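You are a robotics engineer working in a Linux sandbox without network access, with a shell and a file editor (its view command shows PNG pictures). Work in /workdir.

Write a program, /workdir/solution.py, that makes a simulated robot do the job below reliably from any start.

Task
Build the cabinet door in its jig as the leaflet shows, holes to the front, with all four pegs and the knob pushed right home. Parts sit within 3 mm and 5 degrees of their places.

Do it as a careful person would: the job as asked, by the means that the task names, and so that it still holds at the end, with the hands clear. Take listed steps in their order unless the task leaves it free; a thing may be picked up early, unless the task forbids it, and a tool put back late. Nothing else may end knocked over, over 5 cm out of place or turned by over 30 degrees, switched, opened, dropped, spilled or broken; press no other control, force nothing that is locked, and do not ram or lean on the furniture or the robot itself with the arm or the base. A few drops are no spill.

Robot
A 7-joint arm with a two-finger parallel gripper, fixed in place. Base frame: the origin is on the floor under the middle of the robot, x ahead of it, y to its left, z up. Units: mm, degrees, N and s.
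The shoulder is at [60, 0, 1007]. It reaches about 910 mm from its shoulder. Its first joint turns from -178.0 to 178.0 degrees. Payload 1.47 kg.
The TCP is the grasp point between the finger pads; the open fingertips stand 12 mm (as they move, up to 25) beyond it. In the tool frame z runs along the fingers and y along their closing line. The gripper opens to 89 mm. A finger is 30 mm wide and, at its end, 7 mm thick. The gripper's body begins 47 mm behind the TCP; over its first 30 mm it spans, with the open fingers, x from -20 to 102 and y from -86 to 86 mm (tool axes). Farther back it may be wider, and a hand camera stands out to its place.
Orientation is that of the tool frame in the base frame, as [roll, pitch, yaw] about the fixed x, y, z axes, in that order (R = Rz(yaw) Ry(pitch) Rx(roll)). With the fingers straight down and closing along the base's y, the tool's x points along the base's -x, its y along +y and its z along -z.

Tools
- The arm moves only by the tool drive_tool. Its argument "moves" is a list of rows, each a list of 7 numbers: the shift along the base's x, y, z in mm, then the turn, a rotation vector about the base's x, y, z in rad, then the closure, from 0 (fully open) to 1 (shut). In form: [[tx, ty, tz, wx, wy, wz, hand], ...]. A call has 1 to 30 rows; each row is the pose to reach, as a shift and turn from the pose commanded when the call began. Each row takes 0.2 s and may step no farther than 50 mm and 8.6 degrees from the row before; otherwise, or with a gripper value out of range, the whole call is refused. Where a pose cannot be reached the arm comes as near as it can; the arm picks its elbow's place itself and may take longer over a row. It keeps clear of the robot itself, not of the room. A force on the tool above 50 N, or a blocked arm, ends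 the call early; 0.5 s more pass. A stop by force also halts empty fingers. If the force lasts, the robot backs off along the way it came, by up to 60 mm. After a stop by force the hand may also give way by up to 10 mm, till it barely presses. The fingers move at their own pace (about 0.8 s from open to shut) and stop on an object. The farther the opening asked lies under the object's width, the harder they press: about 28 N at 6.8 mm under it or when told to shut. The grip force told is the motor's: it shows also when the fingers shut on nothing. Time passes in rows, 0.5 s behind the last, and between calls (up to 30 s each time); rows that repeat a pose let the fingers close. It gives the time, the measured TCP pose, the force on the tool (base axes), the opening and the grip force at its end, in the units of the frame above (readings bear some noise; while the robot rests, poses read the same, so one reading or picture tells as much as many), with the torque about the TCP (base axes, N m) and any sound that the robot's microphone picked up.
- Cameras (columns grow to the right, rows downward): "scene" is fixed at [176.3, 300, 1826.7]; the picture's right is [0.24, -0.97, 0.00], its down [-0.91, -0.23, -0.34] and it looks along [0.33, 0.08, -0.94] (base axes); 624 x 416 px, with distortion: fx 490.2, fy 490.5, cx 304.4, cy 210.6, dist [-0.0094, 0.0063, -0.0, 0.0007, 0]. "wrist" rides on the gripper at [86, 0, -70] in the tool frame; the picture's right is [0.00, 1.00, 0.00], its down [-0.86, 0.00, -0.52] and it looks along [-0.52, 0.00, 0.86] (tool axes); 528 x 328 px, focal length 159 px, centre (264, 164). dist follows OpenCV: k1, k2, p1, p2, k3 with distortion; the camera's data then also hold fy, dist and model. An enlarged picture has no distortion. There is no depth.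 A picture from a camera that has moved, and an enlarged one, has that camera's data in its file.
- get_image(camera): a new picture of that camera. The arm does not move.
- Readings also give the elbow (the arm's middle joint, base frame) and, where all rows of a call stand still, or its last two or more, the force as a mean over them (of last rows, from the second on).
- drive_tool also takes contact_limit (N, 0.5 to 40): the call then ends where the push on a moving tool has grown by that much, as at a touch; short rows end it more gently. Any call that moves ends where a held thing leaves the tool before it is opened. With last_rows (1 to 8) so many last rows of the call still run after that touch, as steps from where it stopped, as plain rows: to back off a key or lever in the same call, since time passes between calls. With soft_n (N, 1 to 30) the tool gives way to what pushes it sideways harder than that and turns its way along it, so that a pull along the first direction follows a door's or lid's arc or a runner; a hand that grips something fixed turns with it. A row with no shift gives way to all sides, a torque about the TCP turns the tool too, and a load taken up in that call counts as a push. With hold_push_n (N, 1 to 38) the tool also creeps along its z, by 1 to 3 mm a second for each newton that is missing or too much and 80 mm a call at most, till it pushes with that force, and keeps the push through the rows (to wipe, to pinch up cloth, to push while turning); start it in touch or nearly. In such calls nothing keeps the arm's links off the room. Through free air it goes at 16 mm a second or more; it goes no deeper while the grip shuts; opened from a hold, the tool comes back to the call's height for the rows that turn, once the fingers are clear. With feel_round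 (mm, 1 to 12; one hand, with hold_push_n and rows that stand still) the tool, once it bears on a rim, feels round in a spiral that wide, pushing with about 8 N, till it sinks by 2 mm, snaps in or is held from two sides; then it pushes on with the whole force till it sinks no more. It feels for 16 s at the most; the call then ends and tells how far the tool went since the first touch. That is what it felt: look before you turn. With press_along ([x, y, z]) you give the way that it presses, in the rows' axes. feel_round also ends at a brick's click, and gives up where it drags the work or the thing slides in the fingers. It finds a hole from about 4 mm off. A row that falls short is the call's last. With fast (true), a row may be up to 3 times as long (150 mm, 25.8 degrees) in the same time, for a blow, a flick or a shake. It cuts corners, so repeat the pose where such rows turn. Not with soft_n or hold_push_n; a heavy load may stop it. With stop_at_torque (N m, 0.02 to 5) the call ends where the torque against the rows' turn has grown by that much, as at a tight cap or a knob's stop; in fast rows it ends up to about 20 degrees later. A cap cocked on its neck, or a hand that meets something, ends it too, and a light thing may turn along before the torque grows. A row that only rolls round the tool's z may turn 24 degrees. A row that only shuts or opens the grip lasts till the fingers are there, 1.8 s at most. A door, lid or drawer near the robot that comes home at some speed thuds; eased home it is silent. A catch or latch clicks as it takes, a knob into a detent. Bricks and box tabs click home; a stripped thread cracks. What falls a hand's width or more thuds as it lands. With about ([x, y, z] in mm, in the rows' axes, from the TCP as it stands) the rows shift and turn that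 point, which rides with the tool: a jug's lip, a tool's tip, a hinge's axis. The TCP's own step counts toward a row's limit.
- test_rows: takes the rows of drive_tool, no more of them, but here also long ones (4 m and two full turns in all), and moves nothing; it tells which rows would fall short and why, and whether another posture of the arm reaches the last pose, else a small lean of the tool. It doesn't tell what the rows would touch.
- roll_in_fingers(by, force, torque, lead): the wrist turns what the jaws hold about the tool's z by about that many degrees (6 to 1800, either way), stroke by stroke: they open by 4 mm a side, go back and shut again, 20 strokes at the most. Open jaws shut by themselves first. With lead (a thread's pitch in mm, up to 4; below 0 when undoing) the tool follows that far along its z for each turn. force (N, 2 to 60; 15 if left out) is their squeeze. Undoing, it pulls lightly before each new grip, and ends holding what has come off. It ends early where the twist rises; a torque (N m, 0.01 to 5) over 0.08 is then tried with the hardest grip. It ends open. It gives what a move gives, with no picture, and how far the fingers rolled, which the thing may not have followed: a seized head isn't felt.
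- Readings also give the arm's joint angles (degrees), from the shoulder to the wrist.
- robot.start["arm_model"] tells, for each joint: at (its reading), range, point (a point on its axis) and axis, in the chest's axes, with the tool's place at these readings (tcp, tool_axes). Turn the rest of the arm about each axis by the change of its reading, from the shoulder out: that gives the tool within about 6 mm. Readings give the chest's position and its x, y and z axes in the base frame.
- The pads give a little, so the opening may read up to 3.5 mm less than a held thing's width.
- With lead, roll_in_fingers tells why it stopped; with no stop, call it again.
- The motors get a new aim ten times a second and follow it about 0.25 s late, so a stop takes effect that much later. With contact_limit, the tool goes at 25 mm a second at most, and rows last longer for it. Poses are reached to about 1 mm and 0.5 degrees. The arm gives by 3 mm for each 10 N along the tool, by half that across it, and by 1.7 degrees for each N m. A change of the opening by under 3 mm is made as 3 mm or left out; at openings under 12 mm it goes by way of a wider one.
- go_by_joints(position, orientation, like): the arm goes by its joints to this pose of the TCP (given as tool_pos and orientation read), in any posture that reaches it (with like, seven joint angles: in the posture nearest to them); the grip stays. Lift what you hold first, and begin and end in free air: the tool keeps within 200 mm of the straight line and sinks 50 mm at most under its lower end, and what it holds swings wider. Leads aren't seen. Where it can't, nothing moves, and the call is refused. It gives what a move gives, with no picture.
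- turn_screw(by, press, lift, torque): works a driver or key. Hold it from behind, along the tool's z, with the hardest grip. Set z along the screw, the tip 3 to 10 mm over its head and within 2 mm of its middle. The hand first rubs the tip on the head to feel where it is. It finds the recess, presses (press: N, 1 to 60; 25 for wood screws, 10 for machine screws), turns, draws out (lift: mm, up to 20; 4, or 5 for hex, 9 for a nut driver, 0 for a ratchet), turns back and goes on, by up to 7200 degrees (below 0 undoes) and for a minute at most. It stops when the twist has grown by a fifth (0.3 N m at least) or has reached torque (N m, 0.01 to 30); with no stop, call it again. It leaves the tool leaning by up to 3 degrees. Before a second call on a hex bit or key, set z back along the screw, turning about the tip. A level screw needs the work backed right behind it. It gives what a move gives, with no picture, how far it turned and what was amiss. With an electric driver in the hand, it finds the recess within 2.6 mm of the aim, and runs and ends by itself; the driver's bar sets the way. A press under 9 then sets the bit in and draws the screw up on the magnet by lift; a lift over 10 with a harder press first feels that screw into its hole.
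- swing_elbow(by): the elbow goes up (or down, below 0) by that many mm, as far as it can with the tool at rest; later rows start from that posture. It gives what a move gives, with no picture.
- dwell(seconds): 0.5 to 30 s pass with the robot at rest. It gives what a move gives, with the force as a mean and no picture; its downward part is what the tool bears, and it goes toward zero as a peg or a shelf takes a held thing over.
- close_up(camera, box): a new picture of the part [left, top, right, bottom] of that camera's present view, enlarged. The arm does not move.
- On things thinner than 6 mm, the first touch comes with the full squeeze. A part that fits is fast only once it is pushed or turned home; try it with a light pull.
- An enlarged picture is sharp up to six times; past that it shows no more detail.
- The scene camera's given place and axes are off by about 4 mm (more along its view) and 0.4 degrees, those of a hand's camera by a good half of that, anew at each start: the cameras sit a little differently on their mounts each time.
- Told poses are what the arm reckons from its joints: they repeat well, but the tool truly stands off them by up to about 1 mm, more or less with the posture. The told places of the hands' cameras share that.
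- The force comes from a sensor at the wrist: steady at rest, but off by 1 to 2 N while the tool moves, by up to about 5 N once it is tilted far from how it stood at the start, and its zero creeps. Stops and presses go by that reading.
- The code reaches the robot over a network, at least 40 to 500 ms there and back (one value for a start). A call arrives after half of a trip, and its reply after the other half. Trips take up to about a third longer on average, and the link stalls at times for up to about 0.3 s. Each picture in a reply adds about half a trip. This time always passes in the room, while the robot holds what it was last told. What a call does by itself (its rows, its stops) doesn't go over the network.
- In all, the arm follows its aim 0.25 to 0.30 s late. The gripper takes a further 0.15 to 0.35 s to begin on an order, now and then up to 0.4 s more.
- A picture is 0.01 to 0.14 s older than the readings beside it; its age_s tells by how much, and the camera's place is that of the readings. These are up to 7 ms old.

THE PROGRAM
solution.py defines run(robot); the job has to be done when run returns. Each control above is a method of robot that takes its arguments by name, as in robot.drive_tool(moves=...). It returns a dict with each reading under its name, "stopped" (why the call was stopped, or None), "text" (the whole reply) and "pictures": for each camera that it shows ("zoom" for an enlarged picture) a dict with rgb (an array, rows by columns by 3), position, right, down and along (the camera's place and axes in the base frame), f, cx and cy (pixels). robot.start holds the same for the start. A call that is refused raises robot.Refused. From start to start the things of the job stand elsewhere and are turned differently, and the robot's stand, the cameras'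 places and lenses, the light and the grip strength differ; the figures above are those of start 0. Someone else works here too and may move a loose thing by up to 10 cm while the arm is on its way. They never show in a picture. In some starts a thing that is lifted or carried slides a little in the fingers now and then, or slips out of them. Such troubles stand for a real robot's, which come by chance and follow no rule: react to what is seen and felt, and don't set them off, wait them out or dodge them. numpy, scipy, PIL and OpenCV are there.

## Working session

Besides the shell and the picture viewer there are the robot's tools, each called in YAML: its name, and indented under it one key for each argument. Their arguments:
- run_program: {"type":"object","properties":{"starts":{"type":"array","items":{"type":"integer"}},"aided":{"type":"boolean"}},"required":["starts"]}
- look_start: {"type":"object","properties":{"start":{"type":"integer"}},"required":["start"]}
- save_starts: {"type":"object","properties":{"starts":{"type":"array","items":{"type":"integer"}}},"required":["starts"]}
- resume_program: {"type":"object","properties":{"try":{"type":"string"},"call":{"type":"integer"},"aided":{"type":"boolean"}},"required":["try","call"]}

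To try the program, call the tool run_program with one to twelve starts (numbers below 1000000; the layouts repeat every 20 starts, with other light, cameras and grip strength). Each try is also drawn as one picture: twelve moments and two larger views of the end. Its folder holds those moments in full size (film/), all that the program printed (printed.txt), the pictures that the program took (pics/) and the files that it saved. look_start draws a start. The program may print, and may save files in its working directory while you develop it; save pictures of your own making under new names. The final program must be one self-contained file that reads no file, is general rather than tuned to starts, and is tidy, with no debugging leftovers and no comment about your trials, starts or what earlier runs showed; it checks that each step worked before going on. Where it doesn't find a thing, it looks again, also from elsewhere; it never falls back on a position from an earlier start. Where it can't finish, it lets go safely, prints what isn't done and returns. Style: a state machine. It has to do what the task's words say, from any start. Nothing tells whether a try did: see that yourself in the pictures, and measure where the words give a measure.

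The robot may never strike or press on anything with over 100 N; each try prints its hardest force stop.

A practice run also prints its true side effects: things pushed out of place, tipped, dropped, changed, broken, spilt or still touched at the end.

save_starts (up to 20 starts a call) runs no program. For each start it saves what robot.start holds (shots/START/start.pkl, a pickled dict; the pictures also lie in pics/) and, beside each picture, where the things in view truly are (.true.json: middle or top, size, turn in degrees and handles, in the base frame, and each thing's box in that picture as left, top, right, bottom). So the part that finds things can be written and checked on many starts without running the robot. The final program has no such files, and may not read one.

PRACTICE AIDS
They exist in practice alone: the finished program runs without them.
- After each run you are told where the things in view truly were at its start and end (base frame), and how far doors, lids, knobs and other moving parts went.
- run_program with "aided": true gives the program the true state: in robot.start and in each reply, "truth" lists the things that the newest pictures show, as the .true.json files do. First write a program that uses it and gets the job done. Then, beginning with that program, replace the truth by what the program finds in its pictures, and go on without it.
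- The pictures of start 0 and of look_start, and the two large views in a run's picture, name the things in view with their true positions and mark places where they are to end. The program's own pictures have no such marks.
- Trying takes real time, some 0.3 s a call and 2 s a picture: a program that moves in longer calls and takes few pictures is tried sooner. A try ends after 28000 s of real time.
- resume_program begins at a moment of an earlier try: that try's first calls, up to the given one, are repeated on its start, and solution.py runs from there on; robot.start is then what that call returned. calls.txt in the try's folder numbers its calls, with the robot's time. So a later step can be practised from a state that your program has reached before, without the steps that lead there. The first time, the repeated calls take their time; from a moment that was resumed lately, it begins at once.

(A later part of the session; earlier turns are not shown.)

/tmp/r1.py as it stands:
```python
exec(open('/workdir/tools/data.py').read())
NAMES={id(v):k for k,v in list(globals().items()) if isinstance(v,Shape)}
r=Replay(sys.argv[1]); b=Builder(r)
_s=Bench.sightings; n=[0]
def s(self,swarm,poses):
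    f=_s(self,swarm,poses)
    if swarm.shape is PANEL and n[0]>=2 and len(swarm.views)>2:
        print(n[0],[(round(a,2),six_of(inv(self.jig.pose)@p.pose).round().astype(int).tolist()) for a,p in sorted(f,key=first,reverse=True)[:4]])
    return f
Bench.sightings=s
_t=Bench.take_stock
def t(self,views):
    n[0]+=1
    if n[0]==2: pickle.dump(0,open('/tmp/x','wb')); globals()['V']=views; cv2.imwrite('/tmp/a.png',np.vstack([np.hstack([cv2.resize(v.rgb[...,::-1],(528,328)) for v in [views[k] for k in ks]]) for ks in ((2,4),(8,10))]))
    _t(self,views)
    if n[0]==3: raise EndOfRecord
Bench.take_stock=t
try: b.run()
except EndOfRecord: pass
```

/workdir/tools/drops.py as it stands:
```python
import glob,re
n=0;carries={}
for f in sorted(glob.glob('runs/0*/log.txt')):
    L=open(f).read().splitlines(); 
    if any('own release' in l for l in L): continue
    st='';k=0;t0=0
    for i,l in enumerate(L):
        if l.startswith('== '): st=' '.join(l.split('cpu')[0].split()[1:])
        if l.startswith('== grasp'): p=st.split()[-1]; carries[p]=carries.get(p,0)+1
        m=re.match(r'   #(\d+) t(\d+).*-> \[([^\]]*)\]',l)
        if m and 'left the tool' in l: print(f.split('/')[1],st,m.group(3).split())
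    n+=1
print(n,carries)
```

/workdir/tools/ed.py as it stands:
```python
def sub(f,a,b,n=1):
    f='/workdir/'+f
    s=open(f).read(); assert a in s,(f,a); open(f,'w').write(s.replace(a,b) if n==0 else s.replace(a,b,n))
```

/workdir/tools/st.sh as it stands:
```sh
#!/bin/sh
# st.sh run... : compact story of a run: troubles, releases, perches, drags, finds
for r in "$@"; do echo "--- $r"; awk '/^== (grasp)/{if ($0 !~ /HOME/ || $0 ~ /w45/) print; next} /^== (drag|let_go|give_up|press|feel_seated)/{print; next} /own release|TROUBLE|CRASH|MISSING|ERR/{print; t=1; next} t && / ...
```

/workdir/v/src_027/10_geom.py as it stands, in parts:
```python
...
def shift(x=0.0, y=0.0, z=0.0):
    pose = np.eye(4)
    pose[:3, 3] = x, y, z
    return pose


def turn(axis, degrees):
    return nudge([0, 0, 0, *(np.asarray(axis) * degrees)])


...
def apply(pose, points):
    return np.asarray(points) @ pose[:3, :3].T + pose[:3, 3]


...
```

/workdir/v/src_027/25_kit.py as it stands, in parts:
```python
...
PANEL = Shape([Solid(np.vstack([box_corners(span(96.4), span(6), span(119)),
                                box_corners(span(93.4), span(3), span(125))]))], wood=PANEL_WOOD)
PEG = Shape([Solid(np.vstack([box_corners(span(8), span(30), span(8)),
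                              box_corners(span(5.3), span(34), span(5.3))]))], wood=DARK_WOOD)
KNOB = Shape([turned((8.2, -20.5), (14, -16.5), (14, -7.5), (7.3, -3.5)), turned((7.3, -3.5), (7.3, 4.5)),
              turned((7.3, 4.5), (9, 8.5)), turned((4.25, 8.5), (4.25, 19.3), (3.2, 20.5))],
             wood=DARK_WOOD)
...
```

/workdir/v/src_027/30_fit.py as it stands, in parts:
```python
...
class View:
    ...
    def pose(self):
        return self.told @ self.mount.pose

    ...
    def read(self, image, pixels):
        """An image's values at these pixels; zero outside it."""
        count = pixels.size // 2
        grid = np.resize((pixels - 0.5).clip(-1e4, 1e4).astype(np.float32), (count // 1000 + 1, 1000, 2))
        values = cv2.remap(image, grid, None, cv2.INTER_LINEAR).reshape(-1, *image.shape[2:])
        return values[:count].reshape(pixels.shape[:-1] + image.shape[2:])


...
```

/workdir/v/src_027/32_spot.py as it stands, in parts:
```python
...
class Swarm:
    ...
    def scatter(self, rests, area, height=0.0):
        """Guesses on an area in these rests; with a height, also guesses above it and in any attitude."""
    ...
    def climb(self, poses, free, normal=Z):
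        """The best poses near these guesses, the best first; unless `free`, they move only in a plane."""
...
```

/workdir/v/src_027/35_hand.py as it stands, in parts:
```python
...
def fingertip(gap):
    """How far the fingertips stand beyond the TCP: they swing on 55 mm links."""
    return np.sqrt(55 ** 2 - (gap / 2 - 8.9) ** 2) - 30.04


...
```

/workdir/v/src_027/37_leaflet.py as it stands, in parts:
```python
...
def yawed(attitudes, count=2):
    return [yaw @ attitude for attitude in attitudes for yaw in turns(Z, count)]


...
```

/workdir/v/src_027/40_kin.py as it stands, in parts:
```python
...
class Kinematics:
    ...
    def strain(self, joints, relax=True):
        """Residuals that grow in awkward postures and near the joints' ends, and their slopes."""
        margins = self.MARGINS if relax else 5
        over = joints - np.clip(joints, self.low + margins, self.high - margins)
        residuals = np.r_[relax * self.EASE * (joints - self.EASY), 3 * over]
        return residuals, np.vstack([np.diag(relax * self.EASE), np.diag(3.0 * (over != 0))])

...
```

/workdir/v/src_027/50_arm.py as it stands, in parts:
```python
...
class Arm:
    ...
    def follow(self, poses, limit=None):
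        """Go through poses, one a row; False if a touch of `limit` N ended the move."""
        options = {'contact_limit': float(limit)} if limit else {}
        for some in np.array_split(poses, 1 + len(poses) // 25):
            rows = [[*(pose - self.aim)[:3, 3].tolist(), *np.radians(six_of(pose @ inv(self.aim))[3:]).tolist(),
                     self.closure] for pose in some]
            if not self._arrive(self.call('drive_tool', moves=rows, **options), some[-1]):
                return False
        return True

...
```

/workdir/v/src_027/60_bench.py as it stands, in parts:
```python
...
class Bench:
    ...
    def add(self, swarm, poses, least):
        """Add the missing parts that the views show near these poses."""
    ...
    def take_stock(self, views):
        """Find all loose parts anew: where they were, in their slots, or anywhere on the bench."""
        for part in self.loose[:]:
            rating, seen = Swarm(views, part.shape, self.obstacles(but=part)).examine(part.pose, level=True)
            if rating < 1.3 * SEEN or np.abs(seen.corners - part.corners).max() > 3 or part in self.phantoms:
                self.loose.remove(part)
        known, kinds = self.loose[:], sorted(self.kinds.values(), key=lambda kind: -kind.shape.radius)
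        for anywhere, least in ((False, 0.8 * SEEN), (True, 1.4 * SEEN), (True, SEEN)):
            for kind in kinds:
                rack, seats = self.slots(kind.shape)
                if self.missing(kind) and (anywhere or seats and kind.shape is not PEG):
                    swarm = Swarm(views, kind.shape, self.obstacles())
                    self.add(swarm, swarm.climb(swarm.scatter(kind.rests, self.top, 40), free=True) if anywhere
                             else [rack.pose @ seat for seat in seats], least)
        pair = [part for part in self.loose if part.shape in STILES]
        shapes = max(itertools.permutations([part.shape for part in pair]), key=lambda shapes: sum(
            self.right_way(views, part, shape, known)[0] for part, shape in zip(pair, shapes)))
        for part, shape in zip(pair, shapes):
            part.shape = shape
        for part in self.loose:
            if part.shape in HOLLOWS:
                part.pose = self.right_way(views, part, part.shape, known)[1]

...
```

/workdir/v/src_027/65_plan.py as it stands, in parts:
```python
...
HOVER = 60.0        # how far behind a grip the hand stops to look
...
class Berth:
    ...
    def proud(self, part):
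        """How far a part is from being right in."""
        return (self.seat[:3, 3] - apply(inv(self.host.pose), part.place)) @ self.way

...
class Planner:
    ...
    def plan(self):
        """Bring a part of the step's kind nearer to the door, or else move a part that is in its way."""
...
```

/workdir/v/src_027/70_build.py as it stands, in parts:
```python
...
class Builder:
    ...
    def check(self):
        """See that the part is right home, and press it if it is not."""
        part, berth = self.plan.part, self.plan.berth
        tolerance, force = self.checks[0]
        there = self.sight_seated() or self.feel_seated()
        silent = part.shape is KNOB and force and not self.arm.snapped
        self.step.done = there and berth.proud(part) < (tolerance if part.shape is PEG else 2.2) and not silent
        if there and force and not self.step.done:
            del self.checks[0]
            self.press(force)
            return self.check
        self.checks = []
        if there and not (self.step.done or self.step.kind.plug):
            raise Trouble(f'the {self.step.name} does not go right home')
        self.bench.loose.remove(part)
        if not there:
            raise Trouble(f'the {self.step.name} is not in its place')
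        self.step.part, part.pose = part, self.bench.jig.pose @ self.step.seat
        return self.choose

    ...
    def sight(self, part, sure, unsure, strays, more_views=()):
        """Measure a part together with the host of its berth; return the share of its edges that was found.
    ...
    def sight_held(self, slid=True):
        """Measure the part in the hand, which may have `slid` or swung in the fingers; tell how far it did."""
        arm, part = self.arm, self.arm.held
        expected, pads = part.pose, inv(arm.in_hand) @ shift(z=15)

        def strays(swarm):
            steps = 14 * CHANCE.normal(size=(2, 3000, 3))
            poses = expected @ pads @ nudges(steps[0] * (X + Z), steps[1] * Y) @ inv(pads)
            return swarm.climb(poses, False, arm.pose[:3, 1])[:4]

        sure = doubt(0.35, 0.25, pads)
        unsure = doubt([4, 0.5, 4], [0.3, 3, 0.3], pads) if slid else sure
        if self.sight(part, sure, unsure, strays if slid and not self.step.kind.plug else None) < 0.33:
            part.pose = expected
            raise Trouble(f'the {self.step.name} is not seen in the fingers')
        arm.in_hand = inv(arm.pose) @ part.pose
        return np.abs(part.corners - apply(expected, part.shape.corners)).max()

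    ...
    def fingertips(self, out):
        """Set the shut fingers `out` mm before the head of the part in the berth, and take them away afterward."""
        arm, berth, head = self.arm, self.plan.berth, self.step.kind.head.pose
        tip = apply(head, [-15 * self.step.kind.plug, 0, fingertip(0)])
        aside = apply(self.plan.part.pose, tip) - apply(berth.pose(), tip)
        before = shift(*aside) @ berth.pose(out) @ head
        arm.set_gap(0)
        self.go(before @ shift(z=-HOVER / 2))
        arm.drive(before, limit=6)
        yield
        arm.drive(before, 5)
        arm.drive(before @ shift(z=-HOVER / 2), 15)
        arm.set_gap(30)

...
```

```bash
cd /workdir && python3 - <<'E'
exec(open('tools/ed.py').read())
sub('src/60_bench.py',"""                    self.add(swarm, swarm.climb(swarm.scatter(kind.rests, self.top, 40), free=True) if anywhere
                             else [rack.pose @ seat for seat in seats], least)
""","""                    poses = [rack.pose @ shift(y=-lean) @ seat @ turn(X, lean) for seat in seats for lean in (0, -4, 4)]
                    if anywhere:
                        poses = swarm.climb(swarm.scatter(kind.rests, self.top, 40), free=True)
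                    self.add(swarm, poses, least)
""")
sub('src/70_build.py',"""        arm, berth, head = self.arm, self.plan.berth, self.step.kind.head.pose
        tip = apply(head, [-15 * self.step.kind.plug, 0, fingertip(0)])
""","""        arm, berth, kind = self.arm, self.plan.berth, self.step.kind
        heads = yawed([kind.head.pose], 1 if kind.plug else 4)
        head = min(heads, key=lambda head: self.planner.strain(berth.pose(out) @ head @ shift(z=-HOVER / 2)))
        tip = apply(head, [-15 * kind.plug, 0, fingertip(0)])
""")
sub('src/70_build.py',"""        self.step.done = there and berth.proud(part) < (tolerance if part.shape is PEG else 2.2) and not silent
""","""        self.step.done = there and berth.proud(part) < {PEG: tolerance, PANEL: 4}.get(part.shape, 2.2) and not silent
""")
sub('src/70_build.py',"""        if self.sight(part, sure, unsure, strays if slid and not self.step.kind.plug else None) < 0.33:
""","""        share = self.sight(part, sure, unsure, strays if slid and not self.step.kind.plug else None)
        if share < (0.22 if part.shape is KNOB else 0.33):
""")
E
grep -h "sight.*KNOB at" runs/02[3-7]*/log.txt | awk '{print $3}' | sort -n | tr '\n' ' '; export OMP_NUM_THREADS=1; python3 /tmp/r1.py 027_start117 2>&1 | cut -c1-300 | head -3;  ./mk.sh dev; python3 tools/smoke.py 027_start129 2>&1 | tail -5
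```

```text
0.27 0.32 0.39 0.47 0.48 0.49 0.50 0.50 0.51 0.51 0.51 0.51 0.51 0.52 0.52 0.52 0.52 0.52 0.52 0.53 0.53 0.53 0.53 0.54 0.54 0.54 0.54 0.54 0.55 0.55 0.56 0.56 0.56 0.56 0.56 0.56 0.56 0.57 0.57 0.57 0.57 0.57 0.57 0.58 0.58 0.58 0.58 0.58 0.60 0.60 0.60 0.60 0.60 0.61 0.61 0.62 0.62 0.62 0.62 0.63 0.64 0.64 0.64 0.65 0.66 0.70 0.73 carry: the part has left the fingers
2 [(np.float64(0.42), [261, -42, 69, -4, 0, 0]), (np.float64(0.2), [261, -43, 67, 0, 0, 0]), (np.float64(0.17), [261, -43, 67, -1, 0, 0]), (np.float64(0.09), [262, 21, 70, 2, 0, 0])]
Traceback (most recent call last):
smoke ok up to call 70 EndOfRecord()
```

run_program:
  starts: [140,141,144,145,146,147,148,150,151]
  aided: true

```text
start 140: the program ran to its end; ended at 778 s after 422 calls; force stops 0; side effects: none; picture: runs/028_start140/film.png
truly, at the start (base frame, mm): hinge stile middle [404.0, 416.0, 762.0], turned -43.0 degrees; knob stile middle [344.0, 390.0, 762.0], turned -48.0 degrees; end rail middle [212.0, 559.0, 829.0], turned -45.0 degrees; middle rail middle [269.0, 615.0, 829.0], turned -45.0 degrees; end rail middle [325.0, 672.0, 829.0], turned 135.0 degrees; door panel middle [636.0, 269.0, 808.0], turned -45.0 degrees; door panel middle [686.0, 318.0, 808.0], turned -45.0 degrees; square peg middle [527.0, 244.0, 766.0], turned -45.0 degrees; square peg middle [550.0, 215.0, 766.0], turned -43.0 degrees; square peg middle [583.0, 187.0, 766.0], turned -45.0 degrees; square peg middle [607.0, 159.0, 766.0], turned -42.0 degrees; wooden knob middle [649.0, 122.0, 772.0], turned -45.0 degrees
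truly, at the end (base frame, mm): hinge stile middle [484.0, 484.0, 802.0], turned -45.0 degrees; knob stile middle [484.0, 485.0, 957.0], turned -45.0 degrees; end rail middle [393.0, 575.0, 880.0], turned -45.0 degrees; middle rail middle [484.0, 485.0, 880.0], turned -45.0 degrees; end rail middle [574.0, 394.0, 880.0], turned 135.0 degrees; door panel middle [438.0, 530.0, 879.0], turned 135.0 degrees; door panel middle [528.0, 440.0, 879.0], turned -45.0 degrees; square peg middle [386.0, 568.0, 950.0], turned -45.0 degrees; square peg middle [386.0, 567.0, 810.0], turned -45.0 degrees; square peg middle [567.0, 387.0, 950.0], turned -45.0 degrees; square peg middle [567.0, 386.0, 810.0], turned -45.0 degrees; wooden knob middle [520.0, 423.0, 961.0], turned -28.0 degrees
The door is built.

start 141: the program ran to its end; ended at 934 s after 582 calls; force stops 0; side effects: none; picture: runs/028_start141/film.png
truly, at the start (base frame, mm): hinge stile middle [439.0, 243.0, 762.0], turned -46.0 degrees; knob stile middle [407.0, 179.0, 762.0], turned -46.0 degrees; end rail middle [247.0, 382.0, 829.0], turned -45.0 degrees; middle rail middle [304.0, 438.0, 829.0], turned -45.0 degrees; end rail middle [361.0, 495.0, 829.0], turned 135.0 degrees; door panel middle [672.0, 92.0, 808.0], turned -45.0 degrees; door panel middle [721.0, 141.0, 808.0], turned -45.0 degrees; square peg middle [561.0, 69.0, 766.0], turned -40.0 degrees; square peg middle [590.0, 39.0, 766.0], turned -45.0 degrees; square peg middle [619.0, 11.0, 766.0], turned -45.0 degrees; square peg middle [647.0, -18.0, 766.0], turned -45.0 degrees; wooden knob middle [738.0, -82.0, 760.0], turned -42.0 degrees
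truly, at the end (base frame, mm): hinge stile middle [519.0, 308.0, 802.0], turned -45.0 degrees; knob stile middle [519.0, 307.0, 957.0], turned -45.0 degrees; end rail middle [429.0, 398.0, 880.0], turned -45.0 degrees; middle rail middle [519.0, 307.0, 880.0], turned -45.0 degrees; end rail middle [610.0, 217.0, 880.0], turned 135.0 degrees; door panel middle [475.0, 352.0, 879.0], turned -45.0 degrees; door panel middle [565.0, 262.0, 879.0], turned -45.0 degrees; square peg middle [602.0, 210.0, 810.0], turned -45.0 degrees; square peg middle [602.0, 210.0, 950.0], turned -45.0 degrees; square peg middle [421.0, 390.0, 950.0], turned -45.0 degrees; square peg middle [422.0, 390.0, 810.0], turned -45.0 degrees; wooden knob middle [556.0, 245.0, 961.0], turned -45.0 degrees
carry: the part has left the fingers
carry: the part has left the fingers
carry: the part has left the fingers
The door is built.

start 144: the program ran to its end; ended at 708 s after 444 calls; force stops 0; side effects: none; picture: runs/028_start144/film.png
truly, at the start (base frame, mm): hinge stile middle [505.0, 274.0, 762.0], turned -40.0 degrees; knob stile middle [440.0, 229.0, 762.0], turned -44.0 degrees; end rail middle [283.0, 417.0, 829.0], turned -45.0 degrees; middle rail middle [339.0, 474.0, 829.0], turned -45.0 degrees; end rail middle [396.0, 530.0, 829.0], turned 135.0 degrees; door panel middle [707.0, 127.0, 808.0], turned -45.0 degrees; door panel middle [757.0, 177.0, 808.0], turned -45.0 degrees; square peg middle [604.0, 103.0, 766.0], turned -47.0 degrees; square peg middle [634.0, 72.0, 766.0], turned -46.0 degrees; square peg middle [659.0, 43.0, 766.0], turned -48.0 degrees; square peg middle [681.0, 12.0, 766.0], turned -44.0 degrees; wooden knob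 middle [720.0, -20.0, 772.0], turned -45.0 degrees
truly, at the end (base frame, mm): hinge stile middle [555.0, 343.0, 802.0], turned -45.0 degrees; knob stile middle [555.0, 343.0, 957.0], turned -45.0 degrees; end rail middle [465.0, 433.0, 880.0], turned -45.0 degrees; middle rail middle [555.0, 343.0, 880.0], turned -45.0 degrees; end rail middle [645.0, 252.0, 880.0], turned 135.0 degrees; door panel middle [510.0, 388.0, 879.0], turned -45.0 degrees; door panel middle [600.0, 298.0, 879.0], turned -45.0 degrees; square peg middle [638.0, 245.0, 950.0], turned -45.0 degrees; square peg middle [458.0, 425.0, 950.0], turned -45.0 degrees; square peg middle [638.0, 245.0, 810.0], turned -45.0 degrees; square peg middle [457.0, 425.0, 810.0], turned -45.0 degrees; wooden knob middle [592.0, 280.0, 961.0], turned 135.0 degrees
The door is built.

start 145: the program ran to its end; ended at 854 s after 541 calls; force stops 0; side effects: none; picture: runs/028_start145/film.png
truly, at the start (base frame, mm): hinge stile middle [355.0, 280.0, 762.0], turned -51.0 degrees; knob stile middle [304.0, 226.0, 762.0], turned -44.0 degrees; end rail middle [141.0, 417.0, 829.0], turned -45.0 degrees; middle rail middle [198.0, 474.0, 829.0], turned -45.0 degrees; end rail middle [254.0, 530.0, 829.0], turned 135.0 degrees; door panel middle [566.0, 127.0, 808.0], turned -45.0 degrees; door panel middle [615.0, 177.0, 808.0], turned -45.0 degrees; square peg middle [456.0, 103.0, 766.0], turned -45.0 degrees; square peg middle [489.0, 69.0, 766.0], turned -47.0 degrees; square peg middle [510.0, 46.0, 766.0], turned -46.0 degrees; square peg middle [549.0, 14.0, 766.0], turned -43.0 degrees; wooden knob middle [612.0, -81.0, 751.0], turned 140.0 degrees
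truly, at the end (base frame, mm): hinge stile middle [413.0, 343.0, 802.0], turned -45.0 degrees; knob stile middle [413.0, 343.0, 957.0], turned -45.0 degrees; end rail middle [504.0, 253.0, 880.0], turned 135.0 degrees; middle rail middle [414.0, 343.0, 880.0], turned -45.0 degrees; end rail middle [323.0, 433.0, 880.0], turned -45.0 degrees; door panel middle [458.0, 298.0, 879.0], turned -45.0 degrees; door panel middle [369.0, 387.0, 879.0], turned -45.0 degrees; square peg middle [496.0, 246.0, 950.0], turned -45.0 degrees; square peg middle [315.0, 426.0, 950.0], turned -44.0 degrees; square peg middle [496.0, 244.0, 810.0], turned -45.0 degrees; square peg middle [315.0, 425.0, 810.0], turned 135.0 degrees; wooden knob middle [450.0, 281.0, 961.0], turned -45.0 degrees
carry: the part has left the fingers
fit: the right rail has slid too far in the fingers
carry: the part has left the fingers
carry: the part has left the fingers
The door is built.

start 146: the program ran to its end; ended at 675 s after 424 calls; force stops 0; side effects: none; picture: runs/028_start146/film.png
truly, at the start (base frame, mm): hinge stile middle [328.0, 322.0, 762.0], turned -43.0 degrees; knob stile middle [258.0, 271.0, 762.0], turned -58.0 degrees; end rail middle [106.0, 453.0, 829.0], turned -45.0 degrees; middle rail middle [163.0, 509.0, 829.0], turned -45.0 degrees; end rail middle [219.0, 566.0, 829.0], turned 135.0 degrees; door panel middle [530.0, 163.0, 808.0], turned -45.0 degrees; door panel middle [580.0, 212.0, 808.0], turned -45.0 degrees; square peg middle [428.0, 136.0, 766.0], turned -53.0 degrees; square peg middle [452.0, 104.0, 766.0], turned -44.0 degrees; square peg middle [488.0, 75.0, 766.0], turned -44.0 degrees; square peg middle [506.0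, 53.0, 766.0], turned -45.0 degrees; wooden knob middle [538.0, -22.0, 751.0], turned -176.0 degrees
truly, at the end (base frame, mm): hinge stile middle [378.0, 378.0, 802.0], turned -45.0 degrees; knob stile middle [378.0, 378.0, 957.0], turned -45.0 degrees; end rail middle [288.0, 468.0, 880.0], turned -45.0 degrees; middle rail middle [378.0, 378.0, 880.0], turned -45.0 degrees; end rail middle [468.0, 288.0, 880.0], turned 135.0 degrees; door panel middle [332.0, 423.0, 879.0], turned -45.0 degrees; door panel middle [423.0, 333.0, 879.0], turned -45.0 degrees; square peg middle [461.0, 281.0, 950.0], turned -45.0 degrees; square peg middle [461.0, 280.0, 810.0], turned -45.0 degrees; square peg middle [280.0, 461.0, 810.0], turned 135.0 degrees; square peg middle [280.0, 461.0, 950.0], turned -44.0 degrees; wooden knob middle [414.0, 316.0, 961.0], turned 135.0 degrees
The door is built.

start 147: the program ran to its end; ended at 675 s after 411 calls; force stops 0; side effects: none; picture: runs/028_start147/film.png
truly, at the start (base frame, mm): hinge stile middle [414.0, 295.0, 762.0], turned -43.0 degrees; knob stile middle [356.0, 277.0, 762.0], turned -42.0 degrees; end rail middle [177.0, 453.0, 829.0], turned -45.0 degrees; middle rail middle [233.0, 509.0, 829.0], turned -45.0 degrees; end rail middle [290.0, 566.0, 829.0], turned 135.0 degrees; door panel middle [601.0, 163.0, 808.0], turned -45.0 degrees; door panel middle [650.0, 212.0, 808.0], turned -45.0 degrees; square peg middle [501.0, 129.0, 766.0], turned -41.0 degrees; square peg middle [521.0, 108.0, 766.0], turned -41.0 degrees; square peg middle [548.0, 81.0, 766.0], turned -45.0 degrees; square peg middle [576.0, 53.0, 766.0], turned -45.0 degrees; wooden knob middle [680.0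, -44.0, 751.0], turned 29.0 degrees
truly, at the end (base frame, mm): hinge stile middle [448.0, 378.0, 802.0], turned -45.0 degrees; knob stile middle [448.0, 379.0, 957.0], turned -45.0 degrees; end rail middle [358.0, 469.0, 880.0], turned -45.0 degrees; middle rail middle [448.0, 379.0, 880.0], turned -45.0 degrees; end rail middle [539.0, 288.0, 880.0], turned 135.0 degrees; door panel middle [402.0, 424.0, 879.0], turned -45.0 degrees; door panel middle [493.0, 333.0, 879.0], turned -45.0 degrees; square peg middle [531.0, 281.0, 950.0], turned -45.0 degrees; square peg middle [350.0, 461.0, 950.0], turned -45.0 degrees; square peg middle [350.0, 461.0, 810.0], turned 135.0 degrees; square peg middle [531.0, 281.0, 810.0], turned -45.0 degrees; wooden knob middle [485.0, 316.0, 961.0], turned 135.0 degrees
The door is built.

start 148: the program ran to its end; ended at 649 s after 419 calls; force stops 0; side effects: none; picture: runs/028_start148/film.png
truly, at the start (base frame, mm): hinge stile middle [380.0, 312.0, 762.0], turned -53.0 degrees; knob stile middle [320.0, 278.0, 762.0], turned -42.0 degrees; end rail middle [177.0, 453.0, 829.0], turned -45.0 degrees; middle rail middle [233.0, 509.0, 829.0], turned -45.0 degrees; end rail middle [290.0, 566.0, 829.0], turned 135.0 degrees; door panel middle [601.0, 163.0, 808.0], turned -45.0 degrees; door panel middle [650.0, 212.0, 808.0], turned -45.0 degrees; square peg middle [489.0, 145.0, 766.0], turned -46.0 degrees; square peg middle [508.0, 124.0, 766.0], turned -49.0 degrees; square peg middle [541.0, 91.0, 766.0], turned -41.0 degrees; square peg middle [576.0, 53.0, 766.0], turned -45.0 degrees; wooden knob middle [614.0, 16.0, 772.0], turned -45.0 degrees
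truly, at the end (base frame, mm): hinge stile middle [448.0, 378.0, 802.0], turned -45.0 degrees; knob stile middle [448.0, 379.0, 957.0], turned -45.0 degrees; end rail middle [358.0, 469.0, 880.0], turned -45.0 degrees; middle rail middle [449.0, 379.0, 880.0], turned -45.0 degrees; end rail middle [538.0, 289.0, 880.0], turned 135.0 degrees; door panel middle [404.0, 423.0, 879.0], turned -45.0 degrees; door panel middle [493.0, 334.0, 879.0], turned -45.0 degrees; square peg middle [531.0, 281.0, 950.0], turned -45.0 degrees; square peg middle [350.0, 462.0, 950.0], turned 135.0 degrees; square peg middle [350.0, 461.0, 810.0], turned 135.0 degrees; square peg middle [531.0, 281.0, 810.0], turned -45.0 degrees; wooden knob middle [485.0, 317.0, 961.0], turned -45.0 degrees
The door is built.

start 150: the program ran to its end; ended at 853 s after 510 calls; force stops 0; side effects: none; picture: runs/028_start150/film.png
truly, at the start (base frame, mm): hinge stile middle [519.0, 43.0, 762.0], turned -90.0 degrees; knob stile middle [422.0, 65.0, 762.0], turned -92.0 degrees; end rail middle [445.0, 295.0, 829.0], turned -90.0 degrees; middle rail middle [525.0, 295.0, 829.0], turned -90.0 degrees; end rail middle [605.0, 295.0, 829.0], turned 90.0 degrees; door panel middle [540.0, -210.0, 808.0], turned -90.0 degrees; door panel middle [610.0, -210.0, 808.0], turned -90.0 degrees; square peg middle [444.0, -139.0, 766.0], turned -90.0 degrees; square peg middle [447.0, -174.0, 766.0], turned -94.0 degrees; square peg middle [444.0, -211.0, 766.0], turned -99.0 degrees; square peg middle [441.0, -281.0, 766.0], turned -91.0 degrees; wooden knob middle [440.0, -394.0, 751.0], turned 8.0 degrees
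truly, at the end (base frame, mm): hinge stile middle [585.0, 50.0, 802.0], turned -90.0 degrees; knob stile middle [585.0, 50.0, 957.0], turned -90.0 degrees; end rail middle [585.0, 177.0, 880.0], turned -90.0 degrees; middle rail middle [585.0, 49.0, 880.0], turned -90.0 degrees; end rail middle [585.0, -78.0, 880.0], turned 90.0 degrees; door panel middle [584.0, 112.0, 879.0], turned -90.0 degrees; door panel middle [584.0, -15.0, 879.0], turned -90.0 degrees; square peg middle [574.0, 177.0, 810.0], turned -90.0 degrees; square peg middle [574.0, 178.0, 950.0], turned -90.0 degrees; square peg middle [574.0, -78.0, 950.0], turned -90.0 degrees; square peg middle [574.0, -78.0, 810.0], turned -90.0 degrees; wooden knob middle [567.0, -20.0, 961.0], turned -90.0 degrees
grasp: the part has left the fingers
carry: the part has left the fingers
The door is built.

start 151: the program ran to its end; ended at 588 s after 427 calls; force stops 0; side effects: none; picture: runs/028_start151/film.png
truly, at the start (base frame, mm): hinge stile middle [375.0, 238.0, 762.0], turned -45.0 degrees; knob stile middle [305.0, 213.0, 762.0], turned -43.0 degrees; end rail middle [177.0, 382.0, 829.0], turned -45.0 degrees; middle rail middle [233.0, 438.0, 829.0], turned -45.0 degrees; end rail middle [290.0, 495.0, 829.0], turned 135.0 degrees; door panel middle [601.0, 92.0, 808.0], turned -45.0 degrees; door panel middle [651.0, 142.0, 808.0], turned -45.0 degrees; square peg middle [491.0, 67.0, 766.0], turned -45.0 degrees; square peg middle [518.0, 43.0, 766.0], turned -54.0 degrees; square peg middle [556.0, 4.0, 766.0], turned -55.0 degrees; square peg middle [576.0, -18.0, 766.0], turned -45.0 degrees; wooden knob middle [664.0, -106.0, 751.0], turned 59.0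 degrees
truly, at the end (base frame, mm): hinge stile middle [449.0, 307.0, 802.0], turned -45.0 degrees; knob stile middle [449.0, 307.0, 957.0], turned -45.0 degrees; end rail middle [359.0, 397.0, 880.0], turned -45.0 degrees; middle rail middle [449.0, 307.0, 880.0], turned -45.0 degrees; end rail middle [539.0, 217.0, 880.0], turned 135.0 degrees; door panel middle [404.0, 352.0, 879.0], turned -45.0 degrees; door panel middle [494.0, 262.0, 879.0], turned -45.0 degrees; square peg middle [532.0, 209.0, 810.0], turned -45.0 degrees; square peg middle [351.0, 390.0, 810.0], turned 136.0 degrees; square peg middle [532.0, 210.0, 950.0], turned -45.0 degrees; square peg middle [351.0, 390.0, 950.0], turned -45.0 degrees; wooden knob middle [486.0, 245.0, 961.0], turned -45.0 degrees
The door is built.
```

```bash
cd /workdir; python3 tools/drops.py | grep 028; W=130 sh tools/st.sh 028_start141 028_start145 028_start150 | grep -v "^ M0.*sight\|^ TRUE door"; grep -c "== press" runs/028*/log.txt
```

```text
028_start141 carry lower left peg ['21.4', '-127.5', '184.4']
028_start141 carry upper right peg ['110.8', '-131.1', '89.3']
028_start141 carry knob ['100.7', '-116.2', '59.9']
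028_start145 carry left rail ['-127.4', '-49.8', '222.7']
028_start145 carry knob stile ['3.', '-98.5', '188.']
028_start145 carry knob stile ['2.5', '-76.7', '208.1']
028_start150 grasp right rail ['-245.5', '19.7', '172.3']
028_start150 carry upper left peg ['157.7', '-114.9', '127.7']
--- 028_start141
 M018 confirm True 52/ 38 26/ 0/ 29/ 24/ PANEL at [258.1 -45.8 70.6] d [-2. -0.8 1.7] [0. 1. 0.] ERR [-2.5 -0.3 2.6]
!! TROUBLE the part has left the fingers
 TRUE square peg [76.6 -127.2 4.] y87 t90
 found PEG 0.50 [77. -127. 4. 130. 123. -1.] err [0.3 0. -0.3]
== grasp upper right peg cpu 75 grip w8 c24 gap 24 [-0.01 -0.01 -1.] perch
!! TROUBLE the part has left the fingers
 found PEG 0.54 [90. -131. 4. 134. 119. -1.] err [0.3 0.2 -0.2]
== grasp upper right peg cpu 91 grip w8 c24 gap 24 [-0.01 -0. -1.] perch
 TRUE square peg [90. -130.8 4.] y83 t90
== grasp knob cpu 108 grip w28 c40 gap 44 [-0.14 0.28 -0.95] perch
!! TROUBLE the part has left the fingers
 found KNOB 0.47 [104. -168. 11. -23. 27. -175.] err [0.2 0.3 -0.2]
 TRUE wooden knob [103.4 -168.3 47.] y-171 t73
--- 028_start145
!! TROUBLE the part has left the fingers
 TRUE end rail [-155.4 -62.7 37.] y49 t34
 found END_RAIL 0.64 [-156. -62. 37. -51. -49. 28.] err [-0.7 0.3 -0.4]
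== grasp right rail cpu 58 grip w45 c35 gap 50 [0.77 -0.28 -0.58] HOME
!! TROUBLE the right rail has slid too far in the fingers
 TRUE end rail [111.2 -98.9 260.] y-179 t90
 M028 confirm True 67/ 52 PANEL at [261.7 -45.7 70.4] d [1.6 -0.7 1.3] [-0.2 -1.1 0.1] ERR [0.6 -0.5 2.4]
!! TROUBLE the part has left the fingers
 found KNOB_STILE 0.67 [8. -133. 22. 0. 0. 1.] err [-0.6 0.6 0.2]
 TRUE knob stile [8.6 -133.5 23.] y1 t90
!! TROUBLE the part has left the fingers
 found KNOB_STILE 0.59 [5. -112. 22. 0. 0. -1.] err [-0.1 -0.1 0.]
 found PEG 0.40 [200. -140. 25. -0. -90. 0.] err [0.1 0.1 -0.8]
 TRUE knob stile [5.1 -111.6 23.] y-1 t90
 TRUE square peg [129.6 -36.7 70.] y-0 t89
--- 028_start150
!! TROUBLE the part has left the fingers
 found END_RAIL 0.60 [-246. 20. 89. -0. -0. 180.] err [-0.6 0. 0.1]
 TRUE end rail [-246.4 18.7 124.] y180 t90
 M024 confirm True 0/ 0 0/ 0/ 42/ 34/ PANEL at [261.6 24.2 78.3] d [1.3 -0.9 8.7] [-0.5 -18.3 -0.5] ERR [2. -0.3 10.3]
!! TROUBLE the part has left the fingers
 found PEG 0.58 [114. -138. 4. 0. -0. 170.] err [0.5 0.4 -0.4]
 TRUE square peg [223.6 -138.5 61.] y-4 t90
== grasp upper right peg cpu 88 grip w8 c24 gap 24 [0. -0. -1.] perch
runs/028_start140/log.txt:0
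runs/028_start141/log.txt:0
runs/028_start144/log.txt:0
runs/028_start145/log.txt:0
runs/028_start146/log.txt:0
runs/028_start147/log.txt:0
runs/028_start148/log.txt:0
runs/028_start150/log.txt:0
runs/028_start151/log.txt:0
```

```bash
cd /workdir && grep -n -A32 "M024 confirm" runs/028_start150/log.txt | grep -v TRUE | sed "s/'contact_limit': /L/; s/ r0 / /; s/drive //; s/  */ /g" | cut -c1-200; grep -h "confirm.*PANEL" runs/02[6-8]*/log.txt | sed 's/  */ /g' | cut -c1-150
```

```text
280: M024 confirm True 0/ 0 0/ 0/ 42/ 34/ PANEL at [261.6 24.2 78.3] d [ 1.3 -0.9 8.7] [ -0.5 -18.3 -0.5] ERR [ 2. -0.3 10.3]
281-== grasp right panel cpu 55 grip w6 c7 gap 22 [-0.1 -0.01 -1. ] HOME
282- #193 t344 n1 [0. 0. 0.] -> [269.8 25.3 169.4] F [0 0 0] gap 22.0 
283- #194 t345 n1 [-13.7 -0.2 17. ] r2 -> [256.2 25.6 187.3] F [0 0 0] gap 22.0 
284- #195 t348 n3 [ -6. -0.4 -59.7] {L8.0} -> [250.7 24.4 126.8] F [0 0 0] gap 22.0 
285- #196 t350 n7 [ 0. 0. -6.] {L4.0} -> [250.4 25.3 120.4] F [0 0 0] gap 22.0 
286- #197 t351 n1 [0. 0. 6.] -> [250.5 24.9 126.8] F [0 0 0] gap 22.0 
287- #198 t352 n1 [0. 0. 0.] -> [250.5 25. 126.6] F [0 0 0] gap 6.1 
289- #199 t355 n2 [ 0. 0. 35.] {L38.0} -> [250.4 24.8 162.3] F [0 0 0] gap 6.1 
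291-== carry right panel cpu 55 
292- #200 t357 n4 [-16. -48.4 85. ] -> [234. -24.6 247. ] F [0 0 0] gap 6.1 
294- #201 t359 n5 [-165.9 -26.3 95. ] r18 -> [ 69.5 -49.7 342. ] F [0 0 0] gap 6.1 
296- M025 sight 0.62 PANEL at [ 57. -49.3 278.9] d [ -7.5 0.5 -13.5] [-0. 21.2 -0.1] err [ 0.4 0.1 -0.1] host [ 0.2 0.3 0.1 0. -0. 0. ] proud 139.3
297-== fit right panel cpu 57 
298- #205 t366 n4 [-16.1 49.6 13.9] r21 {L6.0} -> [ 52.6 -0.7 355.6] F [0 0 0] gap 6.1 
300- M026 sight 0.71 PANEL at [ 63.4 0.1 292.2] d [-0.3 0.2 -0. ] [-0. 0.1 -0. ] err [-0.2 0.6 0.2] host [-0.2 0.4 0.6 -0. 0. -0. ] proud 152.2
301- #209 t368 n1 [-0. 0.1 -0. ] {L6.0} -> [ 52.7 -0.6 355.7] F [0 0 0] gap 6.1 
302- #210 t373 n21 [ 0. -0. -31.4] {L5.0} -> [ 53.2 -0.5 324.1] F [0 0 0] gap 6.1 
304- #211 t378 n21 [ 0. -0. -31.4] {L5.0} -> [ 53.3 -0.4 292.8] F [0 0 0] gap 6.1 
306- #212 t383 n21 [ 0. 0. -31.4] {L5.0} -> [ 53.1 -0.7 261.3] F [0 0 0] gap 6.1 
308- #213 t388 n21 [ 0. -0. -31.4] {L5.0} -> [ 53. -1. 230.] F [0 0 0] gap 6.1 
310- #214 t393 n20 [ 0. -0. -29.9] {L5.0} -> [ 53. -0.3 203. ] F [0 0 0] gap 6.1 stopped in row 20: touch 
312-== release right panel cpu 57 
 M020 confirm True 48/ 49 40/ 56/ 50 0/ 34/ PANEL at [259.7 -44.6 68.7] d [-0.8 0.4 -0.5] [0.5 0. 0.2] err [0.1 0.9 0.7]
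 M024 confirm True 58/ 58 PANEL at [260.9 24.9 69. ] d [ 0.4 -0.2 -0.4] [-0.1 0.1 0.1] err [0.7 0.4 1. ]
 M018 confirm True 55/ 53 31/ 30/ 0/ 0/ PANEL at [259.9 -45.6 68.5] d [-0.3 -0.6 -0.5] [ 0.1 -0.1 -0. ] err [0.1 0.3 0.5]
 M022 confirm True 64/ 65 PANEL at [259.3 24. 69.4] d [-0.9 -1.2 -0.2] [-0.2 0.5 -0. ] err [ 0.1 -0.2 1.4]
 M019 confirm True 56/ 56 PANEL at [260.1 -44.7 68.5] d [ 0.1 0.3 -0.5] [0.2 0. 0.1] err [0.4 0.7 0.5]
 M023 confirm True 0/ 36 0/ 36/ 0/ 0/ PANEL at [257.2 24.8 68.8] d [-2.9 -0.3 -0.4] [-0.2 0.2 0.1] ERR [-2.5 -0.5 0.8]
 M018 confirm True 63/ 61 PANEL at [259.9 -45.7 69. ] d [-0.1 -0.7 -0.2] [0.1 0. 0.1] err [-0.2 0.9 1. ]
 M022 confirm True 58/ 56 PANEL at [259.3 24. 69.5] d [-0.8 -1. -0.2] [-0.2 0.4 0. ] err [-1.1 -0.1 1.5]
 M018 confirm True 50/ 51 48/ 0/ 41/ 0/ PANEL at [259.9 -44.5 69. ] d [-0.4 0.5 -0.5] [0.1 0. 0.2] err [ 0.6 -0.1 1. ]
 M022 confirm True 55/ 59 PANEL at [259.4 25.1 69.4] d [-0.8 0. -0. ] [0. 0. 0.2] err [-0.6 -0.4 1.4]
 M018 confirm True 52/ 55 PANEL at [260.4 -45.7 68.4] d [ 0.3 -0.8 -0.5] [-0.1 0.3 0.1] err [0.6 0.9 0.4]
 M022 confirm True 69/ 55 PANEL at [260.1 24.1 72.1] d [-0.1 -1.1 2.6] [ 0.4 -0.3 0.2] ERR [-0.6 0.7 4.1]
 M020 confirm True 37/ 40 0/ 0/ 26/ 32/ PANEL at [259.8 -44.7 68.9] d [-0.4 0.3 -1. ] [-0. -0. -0.3] err [0.2 0.1 0.9]
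 M024 confirm True 48/ 47 23/ 22/ 0/ 0/ PANEL at [260. 24.7 69. ] d [-0. -0.5 -0.2] [-0.4 -0.1 0.1] err [-0.3 -0.5 1. ]
 M018 confirm True 49/ 50 50/ 50 41/ 47 0/ 30/ PANEL at [260.3 -45. 68.7] d [-0. 0. -0.5] [ 0.1 -0. 0. ] err [0.7 0.1 0.7]
 M022 confirm True 57/ 57 PANEL at [260.2 24.8 69. ] d [-0.1 -0.3 -0.4] [ 0.4 -0.1 0.1] err [-0.1 -0.1 1. ]
 M018 confirm True 52/ 52 42/ 47/ 0/ 47/ 52 PANEL at [258.8 -44.5 69. ] d [-1.5 0.4 -0.9] [ 0.6 -0.2 0.1] err [-0.5 0.9 1. ]
 M022 confirm True 58/ 58 PANEL at [260.6 25.3 69.2] d [ 0.3 0.2 -0.4] [-0.1 -0.3 0. ] err [0.8 0.7 1.2]
 M019 confirm True 41/ 36 0/ 39/ 45/ 36 0/ PANEL at [259.8 -44.9 68.8] d [-0.2 0.2 -0.2] [0.4 0. 0.2] err [ 0.2 -0.2 0.8]
 M023 confirm True 51/ 52 50/ 52 22/ 21/ 0/ PANEL at [260.2 25.3 69.1] d [ 0.1 0.3 -0.2] [ 0.1 -0.2 0.2] err [-0.1 -0.1 1.1]
 M018 confirm True 50/ 53 31/ 51/ 52 0/ 56 39/ PANEL at [260.2 -45.3 68.5] d [-0. -0.2 -0.6] [-0.1 -0.1 -0.1] err [0.7 0.1 0.5]
 M020 confirm True 58/ 55 PANEL at [260.3 24.5 69.2] d [-0. -0.6 -0.2] [ 0.3 -0. 0. ] err [-0. -0.2 1.2]
 M026 confirm True 56/ 28/ 23/ 28/ 0/ PANEL at [261.2 -42.2 69.5] d [-0.1 -0.6 0.6] [-0.2 -0.3 -0. ] err [ 0.9 -0.4 1.5]
 M018 confirm True 51/ 49 28/ 18/ 21/ 41/ PANEL at [259.4 -45.3 68.5] d [-0.7 -0.3 -0.3] [0.1 0. 0. ] err [-0.8 -0.6 0.5]
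 M023 confirm True 52/ 36 25/ 0/ 21/ 0/ PANEL at [257.4 24.3 70.6] d [-2.6 -0.8 1. ] [-0.5 1.2 0. ] ERR [-2.2 -1. 2.6]
 M018 confirm True 46/ 46 0/ 23/ 19/ 22/ PANEL at [260.8 -44. 68.9] d [ 0.8 0.9 -0.1] [ 0.2 -0.5 0.1] err [-0.2 1.8 0.9]
 M023 confirm True 50/ 50 21/ 30/ 0/ 0/ PANEL at [260.7 24.8 68.9] d [ 0.8 -0.5 -0.6] [ 0. -0.4 0.3] err [-0.2 -0.2 0.9]
 M018 confirm True 58/ 58 PANEL at [260. -44.9 68.5] d [-0.3 0.2 -0.5] [ 0.2 -0.1 0.1] err [-1. 1.5 0.5]
 M022 confirm True 51/ 50 27/ 20/ 27/ 21/ PANEL at [259.7 25. 68.8] d [-0.6 0. -0.6] [ 0. 0.3 -0. ] err [-1.3 0.7 0.8]
 M018 confirm True 47/ 52 53/ 51/ 55/ 53 0/ PANEL at [259.9 -44.6 69. ] d [-0.2 0.3 -0.2] [-0. 0. 0.1] err [ 0.6 -0.2 1. ]
 M022 confirm True 51/ 54 0/ 0/ 38/ 56/ 54 PANEL at [260. 25.2 69. ] d [-0. -0. -0.3] [-0.1 -0.2 0.1] err [-0. -0.4 1. ]
 M020 confirm True 51/ 51 29/ 27/ 31/ 34/ PANEL at [260.2 -45.1 68.4] d [ 0.1 -0.1 -0.5] [0.3 0. 0.1] err [-0.1 0.5 0.4]
 M024 confirm True 64/ 63 PANEL at [259.3 24.6 69. ] d [-0.8 -0.4 -0.4] [-0. 0.5 0. ] err [-0.3 0.2 1. ]
 M018 confirm True 47/ 50 0/ 46/ 51 0/ 0/ PANEL at [260.3 -45.8 69.1] d [-0. -0.6 -0.6] [ 0.2 0.2 -0. ] err [1. 0.2 1.1]
 M022 confirm True 57/ 56 PANEL at [260.7 24.1 69.2] d [ 0.4 -0.8 -0.6] [0.2 0.1 0.1] err [0.5 0.1 1.2]
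 M018 confirm True 52/ 38 26/ 0/ 29/ 24/ PANEL at [258.1 -45.8 70.6] d [-2. -0.8 1.7] [0. 1. 0.] ERR [-2.5 -0.3 2.6]
 M022 confirm True 57/ 56 PANEL at [259.8 24.1 68.9] d [-0.4 -0.9 -0.5] [-0. 0. 0.] err [-0.9 0.4 0.9]
 M021 confirm True 57/ 63 PANEL at [260.1 -44. 68.8] d [-0.3 0.9 -0.5] [ 0.1 -0.1 -0.1] err [0.7 0.4 0.8]
 M025 confirm True 69/ 68 PANEL at [260.2 25.7 69.2] d [-0.2 0.5 -0.1] [-0.2 -0.5 0.1] err [ 1.1 -0.7 1.2]
 M024 confirm True 54/ 54 36/ 57/ 54 56/ 52 0/ PANEL at [260. 24.8 69. ] d [-0.2 -0.2 -0.9] [ 0. -0.1 0.1] err [-0.4 0.1 1. ]
 M028 confirm True 67/ 52 PANEL at [261.7 -45.7 70.4] d [ 1.6 -0.7 1.3] [-0.2 -1.1 0.1] ERR [ 0.6 -0.5 2.4]
 M018 confirm True 71/ 70 PANEL at [260.3 -44.8 69.1] d [-0. 0.3 -0.1] [0.2 0.1 0. ] err [1. 0.8 1.1]
 M022 confirm True 63/ 61 PANEL at [260.3 24.9 69. ] d [-0. -0.1 -0.4] [-0. -0.2 -0. ] err [0.3 0.5 1. ]
 M019 confirm True 60/ 63 PANEL at [259.3 -45.4 68.7] d [-0.9 -0.4 -0.3] [ 0.1 0. -0. ] err [-0.2 0.1 0.7]
 M023 confirm True 45/ 47 0/ 0/ 24/ 17/ PANEL at [259. 24.4 69.6] d [-1.2 -0.8 -0.2] [-0.2 0.3 -0.2] err [-0.8 0.6 1.6]
 M018 confirm True 70/ 70 PANEL at [260.5 -44.5 69. ] d [ 0.2 0.7 -0.2] [ 0.3 -0.1 -0.1] err [1.3 1.2 1. ]
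 M022 confirm True 65/ 49 PANEL at [257.9 25.6 70.1] d [-2.5 0.6 0.8] [0.1 1.3 0.1] ERR [-1.1 2. 2.1]
 M020 confirm True 72/ 72 PANEL at [260.4 -45.2 68.6] d [ 0.1 -0.2 -0.7] [ 0.1 -0.3 -0.1] err [0.8 0.3 0.6]
 M024 confirm True 0/ 0 0/ 0/ 42/ 34/ PANEL at [261.6 24.2 78.3] d [ 1.3 -0.9 8.7] [ -0.5 -18.3 -0.5] ERR [ 2. -0.3 10.3]
 M019 confirm True 57/ 53 29/ 23/ 0/ 41/ PANEL at [259.1 -44.4 69.3] d [-1.2 0.8 0.1] [0. 0.3 0. ] err [-0.6 0.4 1.3]
 M023 confirm True 62/ 61 PANEL at [258.8 25.6 69.2] d [-1.4 0.6 -0.4] [-0.2 0.3 0.1] err [-0.8 -0.3 1.2]
```

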